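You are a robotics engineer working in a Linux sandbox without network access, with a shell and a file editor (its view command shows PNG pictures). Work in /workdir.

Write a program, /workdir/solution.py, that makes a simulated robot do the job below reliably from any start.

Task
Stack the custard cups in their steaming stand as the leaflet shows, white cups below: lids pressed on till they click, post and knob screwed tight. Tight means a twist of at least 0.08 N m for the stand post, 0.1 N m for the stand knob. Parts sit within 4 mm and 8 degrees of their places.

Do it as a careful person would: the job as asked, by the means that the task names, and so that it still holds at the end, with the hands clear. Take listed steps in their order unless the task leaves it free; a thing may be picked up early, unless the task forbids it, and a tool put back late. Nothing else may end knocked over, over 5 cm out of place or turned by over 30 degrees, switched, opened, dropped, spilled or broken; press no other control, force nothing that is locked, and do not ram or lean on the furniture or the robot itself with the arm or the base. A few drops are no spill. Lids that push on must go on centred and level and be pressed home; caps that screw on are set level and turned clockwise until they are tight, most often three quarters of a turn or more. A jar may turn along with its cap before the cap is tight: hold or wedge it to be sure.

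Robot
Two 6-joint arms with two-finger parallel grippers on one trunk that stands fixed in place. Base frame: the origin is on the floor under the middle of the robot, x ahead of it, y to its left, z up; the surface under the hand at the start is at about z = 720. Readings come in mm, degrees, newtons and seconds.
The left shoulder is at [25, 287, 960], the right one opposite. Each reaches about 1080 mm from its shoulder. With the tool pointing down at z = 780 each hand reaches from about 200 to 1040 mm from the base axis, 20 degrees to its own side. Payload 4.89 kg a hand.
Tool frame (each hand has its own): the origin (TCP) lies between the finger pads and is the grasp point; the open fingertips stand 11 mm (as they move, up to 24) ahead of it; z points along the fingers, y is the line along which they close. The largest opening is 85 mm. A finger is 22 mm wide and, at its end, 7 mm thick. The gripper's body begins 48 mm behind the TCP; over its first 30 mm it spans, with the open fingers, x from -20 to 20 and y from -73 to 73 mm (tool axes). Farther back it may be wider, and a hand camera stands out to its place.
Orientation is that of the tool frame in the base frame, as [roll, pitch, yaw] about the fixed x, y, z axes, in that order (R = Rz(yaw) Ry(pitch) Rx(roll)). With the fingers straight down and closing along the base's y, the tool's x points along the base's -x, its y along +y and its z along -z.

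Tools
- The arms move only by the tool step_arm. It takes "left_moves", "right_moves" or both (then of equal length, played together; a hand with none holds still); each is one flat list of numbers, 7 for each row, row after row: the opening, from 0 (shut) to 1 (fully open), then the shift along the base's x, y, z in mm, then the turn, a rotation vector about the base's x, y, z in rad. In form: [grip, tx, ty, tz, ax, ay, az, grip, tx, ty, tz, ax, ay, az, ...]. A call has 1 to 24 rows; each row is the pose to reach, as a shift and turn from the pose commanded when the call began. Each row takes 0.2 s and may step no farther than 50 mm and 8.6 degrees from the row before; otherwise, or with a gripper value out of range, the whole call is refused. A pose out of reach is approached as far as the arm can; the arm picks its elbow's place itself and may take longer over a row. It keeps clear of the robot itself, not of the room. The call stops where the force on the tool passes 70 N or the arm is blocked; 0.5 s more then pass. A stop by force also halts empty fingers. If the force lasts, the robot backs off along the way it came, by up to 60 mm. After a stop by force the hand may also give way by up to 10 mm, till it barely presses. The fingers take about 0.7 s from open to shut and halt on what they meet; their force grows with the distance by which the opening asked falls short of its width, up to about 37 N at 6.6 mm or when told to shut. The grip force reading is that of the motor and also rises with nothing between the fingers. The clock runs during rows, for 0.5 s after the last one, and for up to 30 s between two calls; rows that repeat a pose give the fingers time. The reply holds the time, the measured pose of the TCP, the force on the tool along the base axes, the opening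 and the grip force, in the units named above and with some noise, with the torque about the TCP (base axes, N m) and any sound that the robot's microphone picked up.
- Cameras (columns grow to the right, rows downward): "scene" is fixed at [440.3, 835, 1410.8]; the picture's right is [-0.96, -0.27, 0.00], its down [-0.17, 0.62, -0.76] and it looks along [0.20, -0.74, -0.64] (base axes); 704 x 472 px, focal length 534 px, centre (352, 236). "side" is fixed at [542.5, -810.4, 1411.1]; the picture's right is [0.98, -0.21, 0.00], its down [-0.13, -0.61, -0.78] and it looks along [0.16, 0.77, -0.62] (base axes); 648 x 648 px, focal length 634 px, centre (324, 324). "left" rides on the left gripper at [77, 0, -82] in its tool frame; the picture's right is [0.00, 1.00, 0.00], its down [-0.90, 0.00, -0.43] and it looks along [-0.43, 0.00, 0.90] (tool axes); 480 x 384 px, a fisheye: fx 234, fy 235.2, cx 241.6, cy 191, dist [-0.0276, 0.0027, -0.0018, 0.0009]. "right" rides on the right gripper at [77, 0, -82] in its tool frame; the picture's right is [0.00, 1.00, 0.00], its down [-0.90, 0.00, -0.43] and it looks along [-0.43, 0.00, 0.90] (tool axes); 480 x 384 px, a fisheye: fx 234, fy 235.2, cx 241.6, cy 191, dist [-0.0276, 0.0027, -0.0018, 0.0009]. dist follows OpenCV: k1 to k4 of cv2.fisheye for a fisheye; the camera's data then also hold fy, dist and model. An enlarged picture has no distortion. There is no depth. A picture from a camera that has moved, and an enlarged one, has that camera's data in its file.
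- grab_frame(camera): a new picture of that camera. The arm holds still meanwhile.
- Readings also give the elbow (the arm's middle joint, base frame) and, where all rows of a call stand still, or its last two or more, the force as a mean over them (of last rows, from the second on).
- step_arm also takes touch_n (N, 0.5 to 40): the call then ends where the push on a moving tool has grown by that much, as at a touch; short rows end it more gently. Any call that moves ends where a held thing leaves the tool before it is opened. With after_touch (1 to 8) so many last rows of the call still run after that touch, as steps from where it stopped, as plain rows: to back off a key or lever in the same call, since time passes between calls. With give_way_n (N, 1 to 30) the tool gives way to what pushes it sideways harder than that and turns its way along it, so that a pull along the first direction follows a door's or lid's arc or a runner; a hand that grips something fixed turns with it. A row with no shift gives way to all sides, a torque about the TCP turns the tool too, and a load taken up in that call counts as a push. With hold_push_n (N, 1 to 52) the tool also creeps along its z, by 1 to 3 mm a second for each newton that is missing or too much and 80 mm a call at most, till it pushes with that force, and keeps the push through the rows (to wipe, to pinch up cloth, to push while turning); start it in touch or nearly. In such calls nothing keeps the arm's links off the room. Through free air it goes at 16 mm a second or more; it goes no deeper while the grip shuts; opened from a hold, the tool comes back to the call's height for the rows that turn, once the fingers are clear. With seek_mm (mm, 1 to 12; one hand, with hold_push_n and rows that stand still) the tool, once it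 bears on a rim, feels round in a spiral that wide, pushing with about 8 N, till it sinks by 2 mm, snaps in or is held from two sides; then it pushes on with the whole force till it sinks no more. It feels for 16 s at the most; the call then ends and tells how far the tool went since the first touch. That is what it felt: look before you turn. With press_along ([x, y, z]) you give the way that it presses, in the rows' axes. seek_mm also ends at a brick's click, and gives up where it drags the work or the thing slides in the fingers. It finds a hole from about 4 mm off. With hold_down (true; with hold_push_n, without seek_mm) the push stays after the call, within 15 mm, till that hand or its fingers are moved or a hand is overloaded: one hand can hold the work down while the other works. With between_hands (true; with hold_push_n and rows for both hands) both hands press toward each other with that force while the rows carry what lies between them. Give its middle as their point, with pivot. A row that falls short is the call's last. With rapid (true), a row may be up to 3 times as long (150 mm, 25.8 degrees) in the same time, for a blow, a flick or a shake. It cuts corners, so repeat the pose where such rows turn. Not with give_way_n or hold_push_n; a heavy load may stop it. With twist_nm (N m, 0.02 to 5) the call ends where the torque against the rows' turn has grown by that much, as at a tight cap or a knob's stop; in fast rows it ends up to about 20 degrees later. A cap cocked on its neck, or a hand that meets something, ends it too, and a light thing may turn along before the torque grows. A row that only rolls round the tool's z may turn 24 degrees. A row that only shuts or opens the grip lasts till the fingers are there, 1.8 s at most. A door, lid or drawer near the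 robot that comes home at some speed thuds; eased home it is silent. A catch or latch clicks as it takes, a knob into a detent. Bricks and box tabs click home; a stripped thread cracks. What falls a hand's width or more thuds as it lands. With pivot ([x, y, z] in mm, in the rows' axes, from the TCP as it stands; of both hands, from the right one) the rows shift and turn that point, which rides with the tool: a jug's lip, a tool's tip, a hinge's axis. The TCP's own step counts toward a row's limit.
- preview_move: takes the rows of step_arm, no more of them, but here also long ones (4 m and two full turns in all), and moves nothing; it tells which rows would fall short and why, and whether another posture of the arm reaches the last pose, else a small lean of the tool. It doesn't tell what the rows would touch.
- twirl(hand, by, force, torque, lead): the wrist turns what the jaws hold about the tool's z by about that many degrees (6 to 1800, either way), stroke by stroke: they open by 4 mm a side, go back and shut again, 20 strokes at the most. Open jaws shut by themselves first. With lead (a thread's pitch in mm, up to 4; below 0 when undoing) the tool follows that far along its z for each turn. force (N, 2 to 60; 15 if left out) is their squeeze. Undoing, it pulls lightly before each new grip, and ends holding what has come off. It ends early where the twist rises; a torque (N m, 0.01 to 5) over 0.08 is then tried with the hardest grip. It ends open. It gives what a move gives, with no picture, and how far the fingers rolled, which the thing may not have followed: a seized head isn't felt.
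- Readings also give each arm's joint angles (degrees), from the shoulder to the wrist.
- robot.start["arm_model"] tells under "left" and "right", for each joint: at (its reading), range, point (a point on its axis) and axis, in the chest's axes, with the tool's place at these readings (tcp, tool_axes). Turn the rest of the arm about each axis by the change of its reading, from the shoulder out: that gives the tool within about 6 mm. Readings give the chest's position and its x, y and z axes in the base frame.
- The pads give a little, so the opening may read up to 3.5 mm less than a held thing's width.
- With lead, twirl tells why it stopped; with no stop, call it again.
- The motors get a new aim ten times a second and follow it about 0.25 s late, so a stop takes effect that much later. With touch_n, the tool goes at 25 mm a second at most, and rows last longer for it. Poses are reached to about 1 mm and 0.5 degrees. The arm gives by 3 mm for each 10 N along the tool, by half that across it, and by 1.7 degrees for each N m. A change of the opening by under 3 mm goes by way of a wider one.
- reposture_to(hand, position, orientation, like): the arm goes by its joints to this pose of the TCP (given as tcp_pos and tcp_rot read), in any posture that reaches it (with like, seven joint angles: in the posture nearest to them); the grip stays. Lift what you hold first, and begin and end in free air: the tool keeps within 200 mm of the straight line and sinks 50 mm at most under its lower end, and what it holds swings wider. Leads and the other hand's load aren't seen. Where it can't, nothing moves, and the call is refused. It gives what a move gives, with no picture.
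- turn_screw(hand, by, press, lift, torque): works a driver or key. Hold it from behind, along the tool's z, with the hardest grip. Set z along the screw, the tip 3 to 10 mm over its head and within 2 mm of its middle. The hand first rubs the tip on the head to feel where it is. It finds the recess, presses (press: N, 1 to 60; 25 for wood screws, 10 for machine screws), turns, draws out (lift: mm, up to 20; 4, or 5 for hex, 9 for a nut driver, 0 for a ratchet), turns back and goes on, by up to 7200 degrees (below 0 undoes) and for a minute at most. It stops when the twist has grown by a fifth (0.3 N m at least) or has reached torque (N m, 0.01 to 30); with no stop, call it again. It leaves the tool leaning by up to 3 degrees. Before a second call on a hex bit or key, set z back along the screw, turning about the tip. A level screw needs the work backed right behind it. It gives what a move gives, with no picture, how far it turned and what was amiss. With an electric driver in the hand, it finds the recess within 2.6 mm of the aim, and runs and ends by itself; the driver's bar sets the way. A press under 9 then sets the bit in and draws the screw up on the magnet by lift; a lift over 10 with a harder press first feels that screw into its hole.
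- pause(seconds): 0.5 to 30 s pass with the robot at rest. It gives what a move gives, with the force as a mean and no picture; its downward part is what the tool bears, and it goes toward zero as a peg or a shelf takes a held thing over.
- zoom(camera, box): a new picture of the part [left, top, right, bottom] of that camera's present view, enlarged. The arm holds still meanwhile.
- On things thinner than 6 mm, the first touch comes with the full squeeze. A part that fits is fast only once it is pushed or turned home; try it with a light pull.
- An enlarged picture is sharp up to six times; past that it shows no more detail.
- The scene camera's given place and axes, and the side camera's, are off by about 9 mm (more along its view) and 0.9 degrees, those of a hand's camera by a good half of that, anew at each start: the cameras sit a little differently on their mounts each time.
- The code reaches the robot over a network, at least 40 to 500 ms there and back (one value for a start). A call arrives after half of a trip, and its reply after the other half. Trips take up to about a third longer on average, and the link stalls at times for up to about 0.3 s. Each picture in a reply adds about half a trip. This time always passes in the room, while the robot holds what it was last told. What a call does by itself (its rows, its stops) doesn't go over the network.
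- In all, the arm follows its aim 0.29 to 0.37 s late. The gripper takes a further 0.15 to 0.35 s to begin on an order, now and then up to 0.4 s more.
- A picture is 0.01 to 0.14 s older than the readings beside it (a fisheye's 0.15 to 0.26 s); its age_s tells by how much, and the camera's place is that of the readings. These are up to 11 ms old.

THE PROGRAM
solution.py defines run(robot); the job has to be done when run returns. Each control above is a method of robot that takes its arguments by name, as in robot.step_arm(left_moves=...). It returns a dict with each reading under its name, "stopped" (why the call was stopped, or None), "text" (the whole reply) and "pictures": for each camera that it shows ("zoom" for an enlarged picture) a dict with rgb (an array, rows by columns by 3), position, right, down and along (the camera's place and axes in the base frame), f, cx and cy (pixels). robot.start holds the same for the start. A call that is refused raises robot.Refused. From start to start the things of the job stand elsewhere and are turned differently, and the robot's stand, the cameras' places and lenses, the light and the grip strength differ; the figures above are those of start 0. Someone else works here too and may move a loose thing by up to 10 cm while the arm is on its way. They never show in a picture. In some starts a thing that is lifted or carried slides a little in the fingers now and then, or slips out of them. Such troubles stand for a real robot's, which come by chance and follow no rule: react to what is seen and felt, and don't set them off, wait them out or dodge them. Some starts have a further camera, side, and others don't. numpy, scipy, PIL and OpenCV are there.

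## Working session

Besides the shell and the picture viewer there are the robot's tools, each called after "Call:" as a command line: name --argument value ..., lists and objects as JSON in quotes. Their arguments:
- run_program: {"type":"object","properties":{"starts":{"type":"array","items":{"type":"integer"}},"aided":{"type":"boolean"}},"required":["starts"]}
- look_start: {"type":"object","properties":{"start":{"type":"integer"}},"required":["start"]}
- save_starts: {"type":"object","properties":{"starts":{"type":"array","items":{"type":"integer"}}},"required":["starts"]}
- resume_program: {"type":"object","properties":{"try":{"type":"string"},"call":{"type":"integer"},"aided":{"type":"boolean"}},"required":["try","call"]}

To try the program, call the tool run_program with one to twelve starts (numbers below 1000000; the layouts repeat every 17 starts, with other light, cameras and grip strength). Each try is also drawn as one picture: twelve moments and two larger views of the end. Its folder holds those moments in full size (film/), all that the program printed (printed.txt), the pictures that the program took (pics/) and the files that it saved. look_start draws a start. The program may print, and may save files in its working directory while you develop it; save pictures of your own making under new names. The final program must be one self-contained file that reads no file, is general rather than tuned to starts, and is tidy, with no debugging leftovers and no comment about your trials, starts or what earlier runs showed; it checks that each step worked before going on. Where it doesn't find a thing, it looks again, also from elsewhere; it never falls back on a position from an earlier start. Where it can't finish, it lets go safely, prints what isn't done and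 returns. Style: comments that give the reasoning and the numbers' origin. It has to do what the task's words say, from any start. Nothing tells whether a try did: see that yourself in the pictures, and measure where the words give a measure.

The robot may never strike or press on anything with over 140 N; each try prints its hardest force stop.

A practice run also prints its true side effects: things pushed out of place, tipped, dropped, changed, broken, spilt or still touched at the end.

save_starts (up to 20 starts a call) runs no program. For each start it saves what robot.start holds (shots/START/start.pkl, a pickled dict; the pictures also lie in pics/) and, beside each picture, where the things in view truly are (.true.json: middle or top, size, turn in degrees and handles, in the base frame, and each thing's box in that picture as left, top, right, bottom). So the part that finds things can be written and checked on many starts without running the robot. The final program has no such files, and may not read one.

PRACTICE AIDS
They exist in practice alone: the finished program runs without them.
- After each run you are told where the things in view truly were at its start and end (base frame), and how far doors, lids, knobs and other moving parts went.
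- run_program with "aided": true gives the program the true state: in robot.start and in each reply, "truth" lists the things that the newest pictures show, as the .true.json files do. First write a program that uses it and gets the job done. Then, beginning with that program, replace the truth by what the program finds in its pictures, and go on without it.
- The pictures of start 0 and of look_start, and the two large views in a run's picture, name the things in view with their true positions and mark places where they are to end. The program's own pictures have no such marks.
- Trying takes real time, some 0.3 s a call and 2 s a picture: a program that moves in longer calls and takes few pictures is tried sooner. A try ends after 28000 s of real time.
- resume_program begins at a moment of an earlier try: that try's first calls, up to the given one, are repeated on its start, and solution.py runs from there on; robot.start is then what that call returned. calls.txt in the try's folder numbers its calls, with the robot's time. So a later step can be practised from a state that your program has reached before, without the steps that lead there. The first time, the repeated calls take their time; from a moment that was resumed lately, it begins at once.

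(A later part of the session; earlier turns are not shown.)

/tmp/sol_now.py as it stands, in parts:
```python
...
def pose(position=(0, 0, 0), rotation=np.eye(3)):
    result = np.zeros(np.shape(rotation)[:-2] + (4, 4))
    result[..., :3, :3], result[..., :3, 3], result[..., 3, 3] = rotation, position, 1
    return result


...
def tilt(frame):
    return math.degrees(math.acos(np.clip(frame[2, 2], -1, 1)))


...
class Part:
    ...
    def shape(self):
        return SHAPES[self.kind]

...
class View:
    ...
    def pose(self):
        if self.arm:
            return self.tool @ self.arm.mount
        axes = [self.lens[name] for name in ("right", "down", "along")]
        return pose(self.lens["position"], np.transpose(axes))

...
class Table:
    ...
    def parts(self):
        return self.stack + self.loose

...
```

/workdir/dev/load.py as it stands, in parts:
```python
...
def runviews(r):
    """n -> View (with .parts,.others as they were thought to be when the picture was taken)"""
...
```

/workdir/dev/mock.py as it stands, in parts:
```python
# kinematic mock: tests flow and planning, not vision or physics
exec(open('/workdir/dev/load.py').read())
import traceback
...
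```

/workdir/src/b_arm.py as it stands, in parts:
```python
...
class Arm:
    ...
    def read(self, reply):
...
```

```bash
cd /workdir; awk '$1>=336' runs/012_start42/trace.txt | cut -c1-260
```

```text
 336  778.4     step_arm r 2r g52 {'touch_n': 4} [775.9  43.7 858.2] F [-0.2  0.   0.4] T [-0.02, 0.0, -0.02] o 59.2 12.7 stopped in row 2 (right hand): TOUCH {'heard': 'snap', 'stopped in row 2 (right hand)': "the force on the tool changed by as much as was a
 336  778.4 < lower 1.26
 337  780.3     step_arm r 6r g52 {'hold_push_n': 12} [776.3  43.9 853.8] F [-1.4 -0.9  8.7] T [0.02, 0.03, -0.06] o 59.2 13.0  
 338  782.3     step_arm r 6r g52 {'hold_push_n': 22} [776.4  43.9 842.1] F [ 0.3 -0.9 12.6] T [0.0, 0.01, -0.06] o 58.7 12.0  
 339  784.9     step_arm r 6r g52 {'hold_push_n': 32} [776.6  43.1 822.4] F [-2.2 -1.1 16.9] T [-0.23, -0.15, -0.05] o 57.3 11.9  
 339  784.9 < seat True
 340  787.5     step_arm r 3r g76  [776.6  43.1 822.8] F [ 0.  -0.1  0.2] T [-0.02, -0.01, 0.02] o 76.3 0.0  
 341  789.3     step_arm r 5r g76  [775.2  43.4 874.1] F [-0.2 -0.6 -0.3] T [0.0, -0.03, 0.0] o 76.3 0.1  
 341  789.3 > check right teal lid@[776.9  42.7 802.6]t0.8y30.8q0.39 [775.3  43.2 837.1]
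 342  789.3       fit 1 1 teal lid@[776.4  43.1 838.5]t0.2y0.9q0.46 d [ 1.2 -0.1  1.4]
 342  789.3 > stack_next
 342  789.3 > take [cover@[660.2 374.3 727.7]t0.7y0.0q0.36] [828.6  40.  856.1] 56.00
 342  789.3 > close_in cover@[660.2 374.3 727.7]t0.7y0.0q0.36 plan(left,0,10,1.9)
 343  793.5     step_arm r 12r g76  [ 690.9 -125.6 1080.8] F [ 1.1 -0.7 -0.1] T [0.05, -0.01, 0.03] o 76.3 0.1  
 344  796.6     step_arm r 12r g76  [ 500.4 -560.  1080.6] F [-1.3 -0.4  0.2] T [0.01, -0.03, 0.0] o 76.3 0.1  
 345  800.8     step_arm l 17r g46  [660.1 373.3 831.7] F [ 0.4  0.3 -0.7] T [-0.01, 0.04, 0.04] o 45.8 0.0  
 346  800.8       fit 1 1 cover@[660.7 374.7 726.9]t1.2y0.0q0.41 d [-0.   0.  -0.1]
 347  802.9     step_arm l 5r g46  [660.1 374.7 780.3] F [-0.2 -0.4  0.3] T [0.0, -0.04, 0.02] o 45.8 0.0  
 348  802.9       fit 1 1 cover@[660.6 374.8 727.4]t1.2y0.0q0.41 d [-0.1  0.1  0.4]
 348  802.9       fit 1 2 cover@[660.7 374.8 727.2]t1.3y0.0q0.41 d [-0.   0.   0.3]
 348  802.9       fit 1 2 cover@[660.7 374.6 728. ]t0.0y0.0q0.37 d [-0.  -0.2  0. ]
 349  805.3     step_arm l 3r g46 {'touch_n': 4} [660.3 375.5 756. ] F [ 0.2 -0.2 -0.3] T [0.0, 0.01, 0.02] o 45.8 0.0  
 349  805.3 < close_in True
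 349  805.3 > grip left cover@[660.7 374.6 728. ]t0.0y0.0q0.37
 350  807.2     step_arm l 4r g22  [660.3 375.5 756. ] F [-0.1  0.   0.1] T [0.04, -0.04, -0.02] o 29.5 17.3  
 351  809.0     step_arm l 5r g22  [660.6 374.5 786.3] F [ 0.3 -0.5 -0.7] T [-0.03, 0.0, 0.01] o 29.5 17.4  
 351  809.0 < take left
 352  815.0     step_arm l 20r g22  [828.2 239.1 990.4] F [ 0.6  0.5 -1.1] T [-0.03, 0.01, -0.01] o 29.5 17.0  
 352  815.0 > sight_stand left post@[828.6  40.  744.1]t0.0y2.1q0.28
 353  815.0       fit 16 1 pierced foot@[829.2  39.2 728. ]t0.0y2.9q0.26 d [ 0.7 -0.8  0. ]
 353  815.0       fit 7 1 tier@[829.7  39.  800.1]t0.0y175.9q0.30 d [ 0.4 -0.   0. ]
 354  819.3     step_arm l 14r g22  [828.4  39.6 960. ] F [-0.2  1.3 -1.6] T [-0.01, -0.01, 0.01] o 29.5 17.0  
 354  819.3 > sight_load left
 355  819.3       fit 1 1 cover@[828.7  39.5 932.2]t1.1y-24.7q0.43 d [ 0.  -0.1  0.2]
 355  819.3 > seat left [829.2  39.2 856.1] 31.00
 356  820.7     step_arm l 2r g22  [828.6  38.7 919.1] F [ 0.1  0.  -0.8] T [0.01, 0.01, 0.0] o 29.5 17.7  
 356  820.7 > lower left [829.2  39.2 856.1]
 357  823.3     step_arm l 2r g22 {'touch_n': 4} [829.3  38.8 883.9] F [ 0.2 -0.2 -0.1] T [-0.02, 0.01, -0.04] o 29.5 17.2 stopped in row 2 (left hand): TOUCH {'stopped in row 2 (left hand)': "the force on the tool changed by as much as was asked; the commande
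 357  823.3 < lower -0.01
 357  823.3 < seat True
 358  825.1     step_arm l 3r g46  [829.3  38.8 883.9] F [-0.   0.1 -0. ] T [-0.01, 0.0, 0.0] o 46.0 0.1  
 359  826.8     step_arm l 5r g46  [828.6  38.7 969.7] F [-0.1 -0.3 -0.1] T [0.03, 0.0, 0.02] o 46.0 0.1  
 359  826.8 > check left cover@[829.1  39.  856.1]t0.2y-23.9q0.43 [829.2  39.2 856.1]
 360  826.8       fit 1 1 cover@[829.3  38.8 856. ]t1.0y175.9q0.39 d [ 0.1 -0.4 -0.1]
 360  826.8 > stack_next
 360  826.8 > take [knob@[ 672.9 -357.2  725.7]t5.1y-0.1q0.43] [829.2  39.2 874.1] 38
 360  826.8 > close_in knob@[ 672.9 -357.2  725.7]t5.1y-0.1q0.43 plan(right,10,350,1.7)
 361  832.8     step_arm l 21r g46  [ 499.3  560.7 1079.6] F [-0.2 -0.3  0. ] T [0.02, -0.02, 0.0] o 46.0 0.2  
 362  837.0     step_arm r 17r g53  [ 669.2 -353.2  842.1] F [0.3 0.1 0.8] T [0.0, -0.01, 0.03] o 53.0 0.0  
 363  837.0       fit 1 1 knob@[ 677.6 -356.3  722.4]t12.9y-3.7q0.28 d [0.1 0.2 0.3]
 363  837.0 < close_in False
 363  837.0 > close_in knob@[ 677.6 -356.3  722.4]t12.9y-3.7q0.28 plan(right,10,0,1.7)
 364  840.5     step_arm r 6r g53  [ 666.6 -358.6  840.9] F [-0.3  0.8 -0.1] T [0.02, -0.01, -0.01] o 53.0 0.1  
 365  840.5       fit 1 1 knob@[ 680.3 -354.5  724.3]t21.4y-5.0q0.28 d [ 3.6  0.8 -0.9]
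 365  840.5 < close_in False
 365  840.5 > close_in knob@[ 680.3 -354.5  724.3]t21.4y-5.0q0.28 plan(right,10,0,1.7)
 366  844.3     step_arm r 6r g53  [ 663.8 -364.   843.9] F [ 0.7 -0.2  0.3] T [0.01, -0.02, 0.0] o 53.0 0.1  
 367  844.3       fit 1 1 knob@[ 671.8 -355.8  724. ]t6.9y-7.2q0.25 d [ 0.1 -0.1 -0.2]
 367  844.3 < close_in False
 367  844.3 > close_in knob@[ 671.8 -355.8  724. ]t6.9y-7.2q0.25 plan(right,10,0,1.7)
 368  848.0     step_arm r 8r g53  [ 674.  -353.6  841.4] F [-0.7 -0.3  0.1] T [0.0, -0.02, 0.02] o 53.0 0.1  
 369  848.0       fit 1 1 knob@[ 670.6 -355.5  724.3]t2.5y0.8q0.26 d [ 0.5  0.6 -0.2]
 369  848.0 < close_in False
 369  848.0 > close_in knob@[ 670.6 -355.5  724.3]t2.5y0.8q0.26 plan(right,10,350,1.7)
 370  851.0     step_arm r 3r g53  [ 668.6 -360.3  840.5] F [-0.6  0.   0.3] T [0.0, 0.02, -0.03] o 53.0 0.0  
 371  851.0       fit 1 1 knob@[ 672.4 -355.5  722.8]t2.0y8.8q0.27 d [-1.1 -0.9 -0. ]
 372  853.5     step_arm r 5r g53  [ 668.8 -357.2  789.1] F [ 0.3 -0.2  0.3] T [-0.01, -0.02, 0.03] o 53.0 0.1  
 373  853.5       fit 1 1 knob@[ 671.3 -356.4  724.8]t6.7y6.6q0.22 d [-1.2 -0.9  1.9]
 373  853.5 > free_hand
 374  855.5     step_arm r 3r g63  [ 668.8 -357.2  789. ] F [ 0.1 -0.1 -0.1] T [0.02, -0.03, 0.04] o 63.3 0.2  
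 375  857.3     step_arm r 5r g63  [ 668.9 -358.3  848.8] F [-0.7  0.2  0.7] T [0.01, 0.04, 0.01] o 63.3 0.0  
 375  857.3 > survey
 376  860.5     step_arm r 12r g85  [ 689.8 -350.4 1059.9] F [-0.4 -0.4  0. ] T [0.01, 0.01, -0.01] o 85.2 0.1  
 378  863.4     step_arm r 10r g85  [ 688.1  -91.3 1059.1] F [ 0.2 -0.8 -0.4] T [0.01, -0.01, -0.01] o 85.2 0.0  
 380  867.4     step_arm r 15r g85  [ 499.9 -559.6 1080.4] F [-0.3 -0.3 -0.6] T [0.01, -0.02, 0.04] o 85.2 0.0  
 381  871.0     step_arm l 14r g85  [ 689.1  168.1 1060.2] F [0.  0.6 0.5] T [0.0, -0.01, 0.03] o 84.8 0.1  
 383  873.9     step_arm l 10r g85  [ 689.2  429.7 1060.6] F [-1.  -0.2  0.4] T [-0.05, -0.01, 0.02] o 85.3 0.1  
 384  873.9 < survey [pierced foot@[829.2  39.2 728. ]t0.0y2.9q0.26,post@[829.2  39.2 744.1]t0.0y2.9q0.26,tier@[829.8  39.6 744.1]t0.0y176.0q0.26,white cup@[859.8  83.8 748.1]t0.0y2.2q0.26,white cup@[853.7  -7.4 748.1]t0.0y2.9q0.26,white cup@[777.3  43.8 748.1
 384  873.9 > chart
 384  873.9 < chart [pierced foot@[829.2  39.2 728. ]t0.0y0.0q0.26,post@[829.2  39.2 744.1]t0.0y2.9q0.26,tier@[829.8  39.6 744.1]t0.0y176.0q0.26,white cup@[859.8  83.8 748.1]t0.0y2.2q0.26,white cup@[853.7  -7.4 748.1]t0.0y2.9q0.26,white cup@[777.3  43.8 748.1]
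 384  873.9 > stack_next
 384  873.9 > take [knob@[ 672.4 -355.8  727.1]t3.8y0.1q0.43] [829.2  39.2 874.1] 38
 384  873.9 > close_in knob@[ 672.4 -355.8  727.1]t3.8y0.1q0.43 plan(right,10,20,2.2)
 385  878.9     step_arm l 9r g85  [ 500.   560.5 1079.7] F [ 0.5 -0.3 -1. ] T [0.0, -0.04, 0.0] o 85.3 0.0  
 386  883.1     step_arm r 17r g53  [ 667.5 -355.4  843.3] F [ 0.4 -0.2  0.5] T [0.0, -0.01, 0.03] o 53.3 0.0  
 387  883.1       fit 1 1 knob@[ 677.5 -354.4  721.8]t12.2y-5.5q0.27 d [ 0.9  0.6 -0.3]
 387  883.1 < close_in False
 387  883.1 > close_in knob@[ 677.5 -354.4  721.8]t12.2y-5.5q0.27 plan(right,10,330,2.2)
 388  887.7     step_arm r 11r g53  [ 661.4 -363.1  839. ] F [ 0.2 -0.7  0. ] T [0.01, 0.03, 0.03] o 53.3 0.1  
 389  887.7       fit 1 1 knob@[ 678.6 -360.3  723.5]t18.7y-20.2q0.24 d [ 2.3 -3.  -1.8]
 389  887.7 < close_in False
 389  887.7 > close_in knob@[ 678.6 -360.3  723.5]t18.7y-20.2q0.24 plan(left,10,340,1.7)
 390  893.5     step_arm r 16r g53  [ 499.9 -560.1 1079.9] F [-0.5 -0.5  0.7] T [-0.03, 0.0, -0.02] o 53.3 0.0  
 391  897.7     step_arm l 16r g53  [ 607.3  -83.9 1079.9] F [ 0.2 -0.5  0.6] T [-0.05, 0.01, 0.0] o 53.3 0.1  
 392  901.7     step_arm l 16r g53  [ 661.2 -357.9  843.1] F [-0.2 -0.1  0.4] T [-0.01, -0.02, 0.02] o 53.1 0.1  
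 393  901.7       fit 1 1 knob@[ 672.3 -357.5  723.2]t5.6y2.2q0.23 d [-0.1  0.1  0.3]
 393  901.7 < close_in False
 393  901.7 > close_in knob@[ 672.3 -357.5  723.2]t5.6y2.2q0.23 plan(right,10,20,2.2)
 394  907.1     step_arm l 16r g53  [ 599.6  -41.5 1079.6] F [ 0.4 -0.1 -0.3] T [-0.04, 0.0, 0.01] o 52.8 0.1  
 395  911.0     step_arm l 15r g53  [ 500.3  558.7 1080.7] F [ 0.3 -0.3 -0.5] T [0.0, -0.02, -0.01] o 52.8 0.0  
 396  915.2     step_arm r 17r g53  [ 675.1 -367.5  838.6] F [-0.6 -0.1  0. ] T [0.04, -0.01, 0.0] o 53.3 0.0  
 397  915.2       fit 1 1 knob@[ 673.  -353.3  721.3]t3.7y9.1q0.26 d [ 1.4  1.3 -1.1]
 397  915.2 < close_in False
 397  915.2 > close_in knob@[ 673.  -353.3  721.3]t3.7y9.1q0.26 plan(right,10,10,2.1)
 398  918.3     step_arm r 3r g53  [ 670.9 -359.   838.1] F [-0.2 -0.1 -0.3] T [-0.02, -0.01, 0.01] o 53.3 0.2  
 399  918.3       fit 1 1 knob@[ 671.4 -354.3  724.2]t3.2y8.9q0.25 d [ 0.  -0.1  0.2]
 400  920.9     step_arm r 5r g53  [ 669.  -358.5  790.4] F [-0.5  0.1 -0.3] T [-0.01, 0.0, 0.02] o 53.3 0.1  
 401  920.9       fit 1 1 knob@[ 670.9 -355.7  725.5]t5.4y1.1q0.23 d [-0.4 -1.4  1.2]
 401  920.9       fit 1 2 knob@[ 672.3 -355.2  724.9]t4.0y10.5q0.19 d [ 0.9 -0.9  0.6]
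 402  923.3     step_arm r 3r g53 {'touch_n': 4} [ 667.6 -357.1  763. ] F [ 0.8 -1.5 -0.2] T [-0.02, 0.05, 0.04] o 53.3 0.1  
 402  923.3 < close_in True
 402  923.3 > grip right knob@[ 672.3 -355.2  724.9]t4.0y10.5q0.19
 403  925.2     step_arm r 4r g29  [ 667.6 -357.3  763.1] F [ 0.1 -0.1  0.1] T [0.02, -0.01, 0.0] o 35.5 13.0  
 404  927.0     step_arm r 5r g29  [ 667.8 -357.1  793.9] F [-1.1  0.6  0. ] T [0.02, -0.01, 0.03] o 35.5 12.8  
 404  927.0 < take right
 405  933.0     step_arm r 21r g29  [ 827.1 -161.3 1000.7] F [ 0.5 -1.  -0.7] T [-0.03, 0.01, -0.02] o 35.5 11.8  
 405  933.0 > sight_stand right post@[829.2  39.2 744.1]t0.0y2.9q0.26
 406  933.0       fit 17 1 pierced foot@[828.7  41.5 728. ]t0.0y0.8q0.27 d [-0.6  2.2  0. ]
 406  933.0       fit 7 1 tier@[829.2  41.3 800.1]t0.0y176.7q0.27 d [0.1 0.1 0. ]
 407  937.4     step_arm r 14r g29  [826.9  38.6 970.7] F [ 0.1 -0.5 -0.3] T [-0.02, -0.02, -0.01] o 35.5 12.8  
 407  937.4 > sight_load right
 408  937.4       fit 1 1 knob@[826.4  39.5 935.4]t7.8y12.9q0.27 d [-2.6  0.1  3.2]
 408  937.4 > seat right [828.7  41.5 874.1] 13
 409  938.8     step_arm r 2r g29  [824.   39.3 927.1] F [ 0.3 -0.4  0.5] T [0.0, -0.01, 0.02] o 35.5 12.2  
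 409  938.8 > lower right [828.7  41.5 874.1]
 410  940.1     step_arm r 2r g29 {'touch_n': 4} [824.6  38.7 920.1] F [ 0.1 -2.4 -0.8] T [-0.09, 0.07, -0.01] o 35.5 12.7 stopped in row 1 (right hand): TOUCH {'stopped in row 1 (right hand)': "the force on the tool changed by as much as was asked; the comman
 411  941.5     step_arm r 2r g29 {'touch_n': 4} [824.7  39.  915. ] F [-0.7 -0.7  0.2] T [0.0, -0.04, 0.02] o 35.5 12.7 stopped in row 2 (right hand): TOUCH {'stopped in row 2 (right hand)': "the force on the tool changed by as much as was asked; the commande
 412  942.5     step_arm r 2r g29 {'touch_n': 4} [824.7  39.  915. ] F [-0.2 -0.3  0.9] T [0.0, -0.01, 0.04] o 35.5 13.3 stopped in row 2 (right hand): TOUCH {'stopped in row 2 (right hand)': "the force on the tool changed by as much as was asked; the commande
 412  942.5 < lower 5.87
 413  944.5     step_arm r 6r g29 {'hold_push_n': 8} [824.7  39.  914.9] F [-0.8 -0.7  6.4] T [-0.02, -0.01, -0.01] o 35.5 12.4  
 413  944.5 < seat True
 414  946.9     step_arm r 3r g53  [824.7  38.9 914.9] F [0.1 0.1 0.2] T [-0.03, 0.0, 0.01] o 53.1 0.0  
 415  948.7     step_arm r 5r g53  [825.1  39.1 978.3] F [-0.1 -0.6  1.4] T [-0.02, 0.0, 0.0] o 53.1 0.1  
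 415  948.7 > check right knob@[829.1  41.1 879.9]t0.4y13.5q0.27 [828.7  41.5 874.1]
 416  948.7       fit 1 1 knob@[830.   40.7 875.8]t3.2y9.1q0.23 d [ 1.4 -0.7  1.7]
 416  948.7 > screw knob@[828.7  41.5 874.1]t0.0y0.0q0.23
 417  952.1     step_arm r 12r g53  [ 702.5 -183.6 1079.9] F [-0.3 -0.4  0.5] T [0.03, 0.0, 0.04] o 53.1 0.0  
 418  955.1     step_arm r 11r g53  [ 499.  -560.9 1079.9] F [-0.1 -1.   1.2] T [0.01, -0.01, -0.02] o 53.1 0.1  
 419  959.0     step_arm l 11r g53  [ 720.4  197.5 1079.6] F [-0.6  0.1  0.5] T [0.0, 0.01, -0.03] o 52.8 0.0  
 420  963.0     step_arm l 11r g53  [829.   41.  987.3] F [-0.9  0.  -0.2] T [-0.03, -0.01, -0.01] o 52.6 0.1  
 420  963.0 > sight_stand left knob@[828.7  41.5 874.1]t0.0y0.0q0.23
 421  963.0       fit 18 1 pierced foot@[830.  39. 728.]t0.0y0.7q0.34 d [ 1.3 -2.4  0. ]
 421  963.0       fit 7 1 tier@[830.5  38.9 800.1]t0.0y176.6q0.34 d [0. 0. 0.]
 422  965.4     step_arm l 5r g53  [829.6  38.7 933.2] F [-0.2 -0.5 -0.2] T [0.01, 0.01, 0.0] o 52.6 0.0  
 423  967.1     step_arm l 2r g53 {'touch_n': 4} [829.9  38.6 914.4] F [-1.  -0.8  1. ] T [-0.01, 0.0, 0.03] o 52.6 0.0  
 424 1037.4     twirl l  {'hand': 'left', 'by': 1800, 'force': 20, 'torque': 0.17, 'lead': 1.0} [828.4  39.7 912.5] F [ 0.   0.3 -0.1] T [0.03, 0.04, 0.0] o 52.1 0.1  {'fingers rolled': 1050.0, 'strokes': 7}
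 425 1103.5     twirl l  {'hand': 'left', 'by': 1800, 'force': 20, 'torque': 0.17, 'lead': 1.0} [828.4  40.  911.8] F [-0.2  0.1 -0.1] T [0.0, 0.04, 0.0] o 52.1 0.1  {'fingers rolled': 900.0, 'strokes': 6}
 426 1141.5     twirl l  {'hand': 'left', 'by': 1800, 'force': 20, 'torque': 0.17, 'lead': 1.0} [827.7  40.2 911.8] F [-0.1  0.2  0.1] T [0.05, 0.01, -0.01] o 52.3 0.0 the twist at the wrist rose to the torque asked for {'fingers rolled': 225.0, 'strokes': 4}
 427 1143.3     step_arm l 2r g53  [827.7  40.2 911.8] F [ 0.1 -0.   0.1] T [0.01, -0.01, -0.02] o 53.2 0.1  
 428 1145.1     step_arm l 5r g53  [828.   40.  982.1] F [-0.7 -0.4  0.4] T [0.0, 0.01, -0.01] o 53.2 0.1  
 428 1145.1 > check left knob@[830.   39.  874.1]t0.0y-0.1q0.34 [830.   39.  874.1]
 429 1145.1       fit 1 1 knob@[831.6  39.8 870. ]t5.8y-0.0q0.24 d [ 1.6  0.8 -4.1]
 430 1150.3     step_arm l 21r g53  [ 499.3  560.7 1079.9] F [-0.9  0.6 -0.8] T [0.03, -0.01, 0.01] o 53.2 0.0  
```

```bash
cd /workdir; cat dev/mont.py; r=runs/012_start42; python dev/mont.py /tmp/m.png 4 400 $r/v0363.jpg $r/v0371.jpg $r/v0373.jpg $r/v0401.jpg $r/v0408.jpg $r/v0416.jpg $r/v0421.jpg $r/v0429.jpg
```

```text
import sys, cv2, numpy as np
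# usage: mont.py out cols size files...
out,cols,size=sys.argv[1],int(sys.argv[2]),int(sys.argv[3]); ims=[]
for f in sys.argv[4:]:
    im=cv2.imread(f); s=size/max(im.shape[:2]); im=cv2.resize(im,None,fx=s,fy=s,interpolation=cv2.INTER_AREA if s<1 else cv2.INTER_CUBIC)
    cv2.putText(im,f.split('/')[-1][:14],(3,14),0,0.45,(0,0,255),1); ims.append(im)
h=max(i.shape[0] for i in ims); w=max(i.shape[1] for i in ims)
ims=[cv2.copyMakeBorder(i,0,h-i.shape[0],0,w-i.shape[1],0) for i in ims]
while len(ims)%cols: ims.append(np.zeros_like(ims[0]))
cv2.imwrite(out,np.vstack([np.hstack(ims[i:i+cols]) for i in range(0,len(ims),cols)]))
```

View /tmp/m.png

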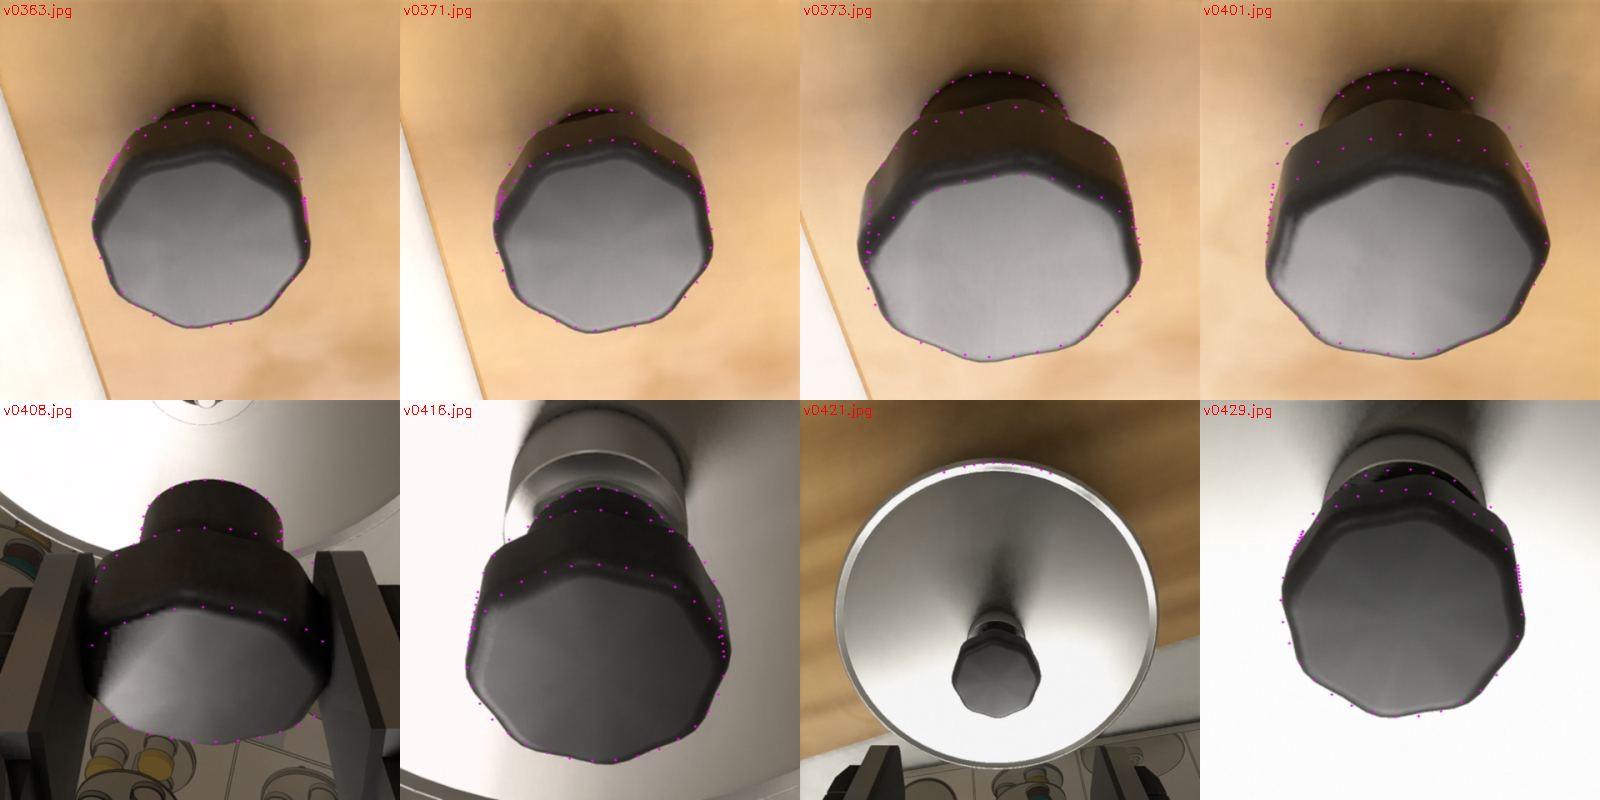

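```bash
cd /workdir; python - <<'E'
import glob,json
seen=set()
for f in sorted(glob.glob('shots/*/pics/*.true.json')):
    for t in json.load(open(f))['things']:
        if 'knob' in t['name'] or 'cover' in t['name']:
            k=(f.split('/')[1],t['name'])
            if k not in seen: seen.add(k); print(k[0],{a:b for a,b in t.items() if a!='box'})
E
for r in runs/012_*; do echo $r; grep -h "knob\|cover" $r/printed.txt | cut -c1-100 | head -8; done
```

```text
0 {'name': 'drip cover', 'centre': [669.0, 391.0, 737.0], 'size': [166.0, 162.0, 18.0], 'yaw': -91.0, 'tilt': 0, 'foot_top_z': [728.0, 746.0]}
1 {'name': 'drip cover', 'centre': [660.0, 475.0, 737.0], 'size': [166.0, 162.0, 18.0], 'yaw': -90.0, 'tilt': 0, 'foot_top_z': [728.0, 746.0]}
10 {'name': 'drip cover', 'centre': [746.0, 590.0, 737.0], 'size': [166.0, 162.0, 18.0], 'yaw': 98.0, 'tilt': 0, 'foot_top_z': [728.0, 746.0]}
11 {'name': 'drip cover', 'centre': [632.0, 671.0, 737.0], 'size': [166.0, 162.0, 18.0], 'yaw': 51.0, 'tilt': 6, 'foot_top_z': [717.0, 757.0]}
12 {'name': 'drip cover', 'centre': [757.0, 597.0, 737.0], 'size': [166.0, 162.0, 18.0], 'yaw': 11.0, 'tilt': 0, 'foot_top_z': [728.0, 746.0]}
13 {'name': 'drip cover', 'centre': [621.0, 413.0, 737.0], 'size': [166.0, 162.0, 18.0], 'yaw': 131.0, 'tilt': 0, 'foot_top_z': [728.0, 746.0]}
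14 {'name': 'drip cover', 'centre': [693.0, 519.0, 737.0], 'size': [166.0, 162.0, 18.0], 'yaw': 150.0, 'tilt': 0, 'foot_top_z': [728.0, 746.0]}
15 {'name': 'drip cover', 'centre': [660.0, 475.0, 737.0], 'size': [166.0, 162.0, 18.0], 'yaw': -90.0, 'tilt': 0, 'foot_top_z': [728.0, 746.0]}
16 {'name': 'drip cover', 'centre': [670.0, 591.0, 737.0], 'size': [166.0, 162.0, 18.0], 'yaw': -176.0, 'tilt': 0, 'foot_top_z': [728.0, 746.0]}
2 {'name': 'drip cover', 'centre': [677.0, 466.0, 737.0], 'size': [166.0, 162.0, 18.0], 'yaw': -46.0, 'tilt': 0, 'foot_top_z': [728.0, 746.0]}
3 {'name': 'drip cover', 'centre': [698.0, 438.0, 737.0], 'size': [166.0, 162.0, 18.0], 'yaw': -88.0, 'tilt': 0, 'foot_top_z': [728.0, 746.0]}
4 {'name': 'drip cover', 'centre': [760.0, 475.0, 737.0], 'size': [166.0, 162.0, 18.0], 'yaw': -90.0, 'tilt': 0, 'foot_top_z': [728.0, 746.0]}
5 {'name': 'drip cover', 'centre': [671.0, 457.0, 737.0], 'size': [166.0, 162.0, 18.0], 'yaw': -65.0, 'tilt': 0, 'foot_top_z': [728.0, 746.0]}
6 {'name': 'drip cover', 'centre': [341.0, 558.0, 737.0], 'size': [166.0, 162.0, 18.0], 'yaw': -1.0, 'tilt': 0, 'foot_top_z': [728.0, 746.0]}
7 {'name': 'drip cover', 'centre': [740.0, 512.0, 737.0], 'size': [166.0, 162.0, 18.0], 'yaw': -108.0, 'tilt': 0, 'foot_top_z': [728.0, 746.0]}
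8 {'name': 'drip cover', 'centre': [660.0, 375.0, 737.0], 'size': [166.0, 162.0, 18.0], 'yaw': -90.0, 'tilt': 0, 'foot_top_z': [728.0, 746.0]}
9 {'name': 'drip cover', 'centre': [718.0, 612.0, 737.0], 'size': [166.0, 162.0, 18.0], 'yaw': -78.0, 'tilt': 0, 'foot_top_z': [728.0, 746.0]}
runs/012_start34
setback at 16: the fingers met something on their way round the cover
setback at 16: the fingers met something on their way round the cover
setback at 17: the knob is not where it was seen
setback at 17: the knob is not where it was seen
setback at 17: the knob is not where it was seen
runs/012_start37
runs/012_start38
runs/012_start40
runs/012_start41
setback at 16: the fingers met something on their way round the cover
setback at 18: the knob does not sit in its place
setback at 18: the knob did not come tight
setback at 18: the knob did not come tight
runs/012_start42
setback at 17: the knob is not where it was seen
runs/012_start44
setback at 16: the fingers met something on their way round the cover
setback at 16: the fingers met something on their way round the cover
setback at 17: the knob is not where it was seen
setback at 17: no arm can bring the knob to its place
setback at 17: the knob is not where it was seen
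runs/012_start45
setback at 17: the knob slipped out of the fingers
setback at 17: the fingers met something on their way round the knob
setback at 17: the knob is not where it was seen
runs/012_start47
setback at 16: the fingers met something on their way round the cover
setback at 16: the cover slipped out of the fingers
setback at 17: the knob is not where it was seen
setback at 17: the knob does not sit in its place
setback at 17: the knob is not where it was seen
runs/012_start49
setback at 17: the knob is not where it was seen
setback at 17: the knob is not where it was seen
setback at 17: the knob is not where it was seen
```

```bash
cd /workdir; python - <<'E'
exec(open('dev/load.py').read())
for r in sorted(glob.glob('runs/012_*')):
    r=r.split('/')[1]; V=runviews(r)
    print(r,'knob',[(n,int(v.opening),int(tilt(v.parts[0].pose)),int(v.parts[0].pose[2,3])) for n,v in V.items() if len(v.parts)==1 and v.parts[0].kind=='knob'])
    print(r,'cover',[(n,int(v.opening),int(v.parts[0].pose[2,3])) for n,v in V.items() if len(v.parts)==1 and v.parts[0].kind=='cover'])
E
```

```text
012_start34 knob [(407, 53, 9, 720), (409, 53, 97, 736), (411, 53, 97, 736), (426, 53, 5, 721), (428, 53, 101, 742), (430, 53, 97, 736), (432, 53, 97, 736), (438, 35, 97, 805), (444, 52, 97, 750), (457, 53, 17, 725), (462, 52, 95, 746)]
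012_start34 cover [(347, 45, 728), (349, 45, 719), (351, 45, 720), (366, 46, 727), (368, 46, 719), (370, 46, 720), (385, 46, 725), (387, 46, 727), (395, 30, 930), (403, 46, 856)]
012_start37 knob []
012_start37 cover []
012_start38 knob []
012_start38 cover []
012_start40 knob []
012_start40 cover []
012_start41 knob [(375, 53, 26, 730), (377, 53, 5, 718), (379, 53, 6, 718), (387, 35, 0, 930), (394, 53, 0, 874), (406, 53, 0, 874)]
012_start41 cover [(339, 45, 726), (341, 45, 719), (343, 45, 720), (358, 46, 727), (360, 46, 726), (367, 29, 932), (372, 45, 856)]
012_start42 knob [(363, 53, 5, 725), (365, 53, 12, 722), (367, 53, 21, 724), (369, 53, 6, 723), (371, 53, 2, 724), (373, 53, 1, 722), (387, 53, 3, 727), (389, 53, 12, 721), (393, 53, 18, 723), (397, 53, 5, 723), (399, 53, 3, 721), (401, 53, 3, 724), (408, 35, 0, 932), (416, 53, 0, 874), (429, 53, 0, 874)]
012_start42 cover [(346, 45, 727), (348, 45, 726), (355, 29, 932), (360, 46, 856)]
012_start44 knob [(428, 53, 21, 717), (443, 53, 23, 717), (458, 53, 21, 717)]
012_start44 cover [(371, 45, 718), (373, 45, 719), (388, 45, 726), (390, 45, 718), (392, 45, 718), (407, 46, 727), (409, 46, 730), (416, 29, 931), (424, 46, 856)]
012_start45 knob [(350, 53, 6, 730), (352, 53, 11, 719), (354, 53, 6, 717), (356, 53, 1, 717), (374, 53, 10, 723), (376, 53, 98, 739), (378, 53, 102, 737), (384, 35, 98, 805), (391, 52, 98, 747), (396, 53, 11, 731), (398, 53, 76, 738), (400, 53, 75, 739), (417, 53, 2, 716)]
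012_start45 cover [(330, 46, 728), (332, 46, 727), (340, 29, 931), (346, 46, 856)]
012_start47 knob [(409, 52, 5, 722), (411, 52, 7, 715), (413, 52, 20, 714), (415, 52, 27, 714), (417, 52, 25, 714), (419, 52, 21, 715), (434, 52, 8, 723), (436, 52, 4, 716), (438, 52, 3, 715), (445, 35, 0, 932), (453, 52, 0, 874), (467, 52, 25, 732)]
012_start47 cover [(350, 46, 727), (352, 46, 719), (354, 46, 719), (369, 46, 726), (371, 46, 726), (389, 46, 726), (391, 46, 726), (399, 29, 930), (405, 46, 856)]
012_start49 knob [(380, 53, 2, 725), (385, 53, 4, 722), (387, 53, 1, 723), (401, 53, 2, 725), (406, 53, 4, 722), (420, 53, 2, 726), (425, 53, 5, 722), (429, 53, 2, 725), (431, 53, 3, 722)]
012_start49 cover [(364, 46, 727), (366, 46, 726), (373, 27, 931), (378, 46, 856)]
```

```bash
cd /workdir; cat > dev/raw.py <<'E'
exec(open('/workdir/dev/load.py').read())
# raw.py out cols size run:n,n,n ...
out,cols,size=sys.argv[1],int(sys.argv[2]),int(sys.argv[3]); ims=[]
for a in sys.argv[4:]:
    r,ns=a.split(':'); V=runviews(r)
    for n in ns.split(','):
        im=V[int(n)].lens['rgb'][:,:,::-1]; s=size/max(im.shape[:2]); im=cv2.resize(im,None,fx=s,fy=s,interpolation=cv2.INTER_AREA if s<1 else cv2.INTER_CUBIC)
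        if os.environ.get('GAMMA'): im=np.uint8(255*(im/255.)**float(os.environ['GAMMA']))
        cv2.putText(im,r[4:]+':'+n,(3,14),0,0.45,(0,0,255),1); ims.append(im)
h=max(i.shape[0] for i in ims); w=max(i.shape[1] for i in ims)
ims=[cv2.copyMakeBorder(i,0,h-i.shape[0],0,w-i.shape[1],0) for i in ims]
while len(ims)%cols: ims.append(np.zeros_like(ims[0]))
cv2.imwrite(out,np.vstack([np.hstack(ims[i:i+cols]) for i in range(0,len(ims),cols)]))
E
GAMMA=0.6 python dev/raw.py /tmp/m.png 5 320 012_start34:407,411,432,438,444,462 012_start41:375,379,387,394,406 012_start44:428,443 012_start45:350,356,378,384,391,400,417 012_start47:409,445,453,467 012_start49:387
```

```text
(no output)
```

View /tmp/m.png

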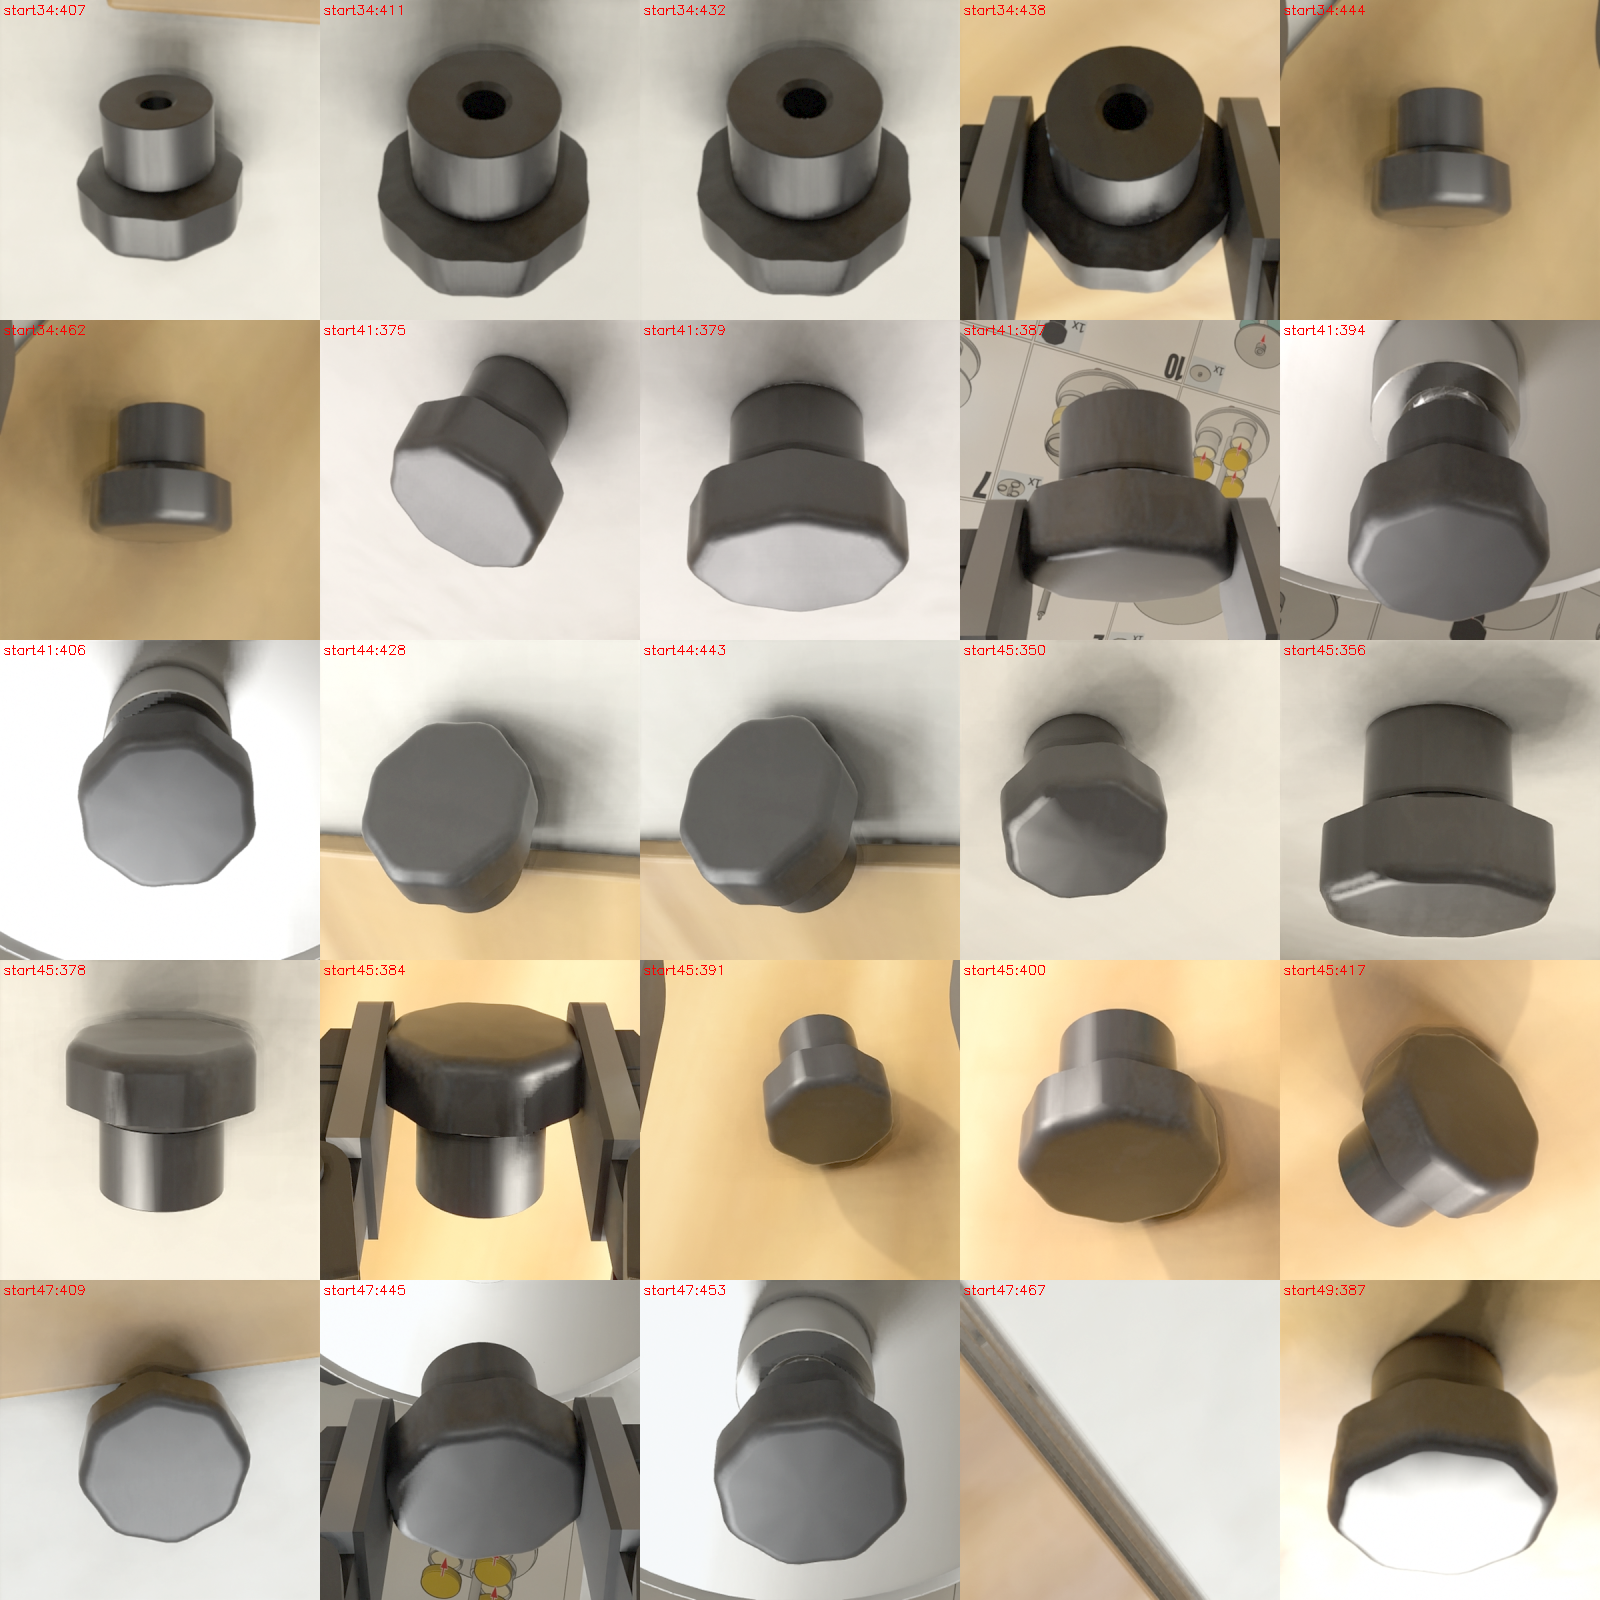

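```bash
cd /workdir; python dev/raw.py /tmp/m.png 3 530 012_start34:347,349,387,395,403 012_start45:332 012_start49:364,366,373
```

```text
(no output)
```

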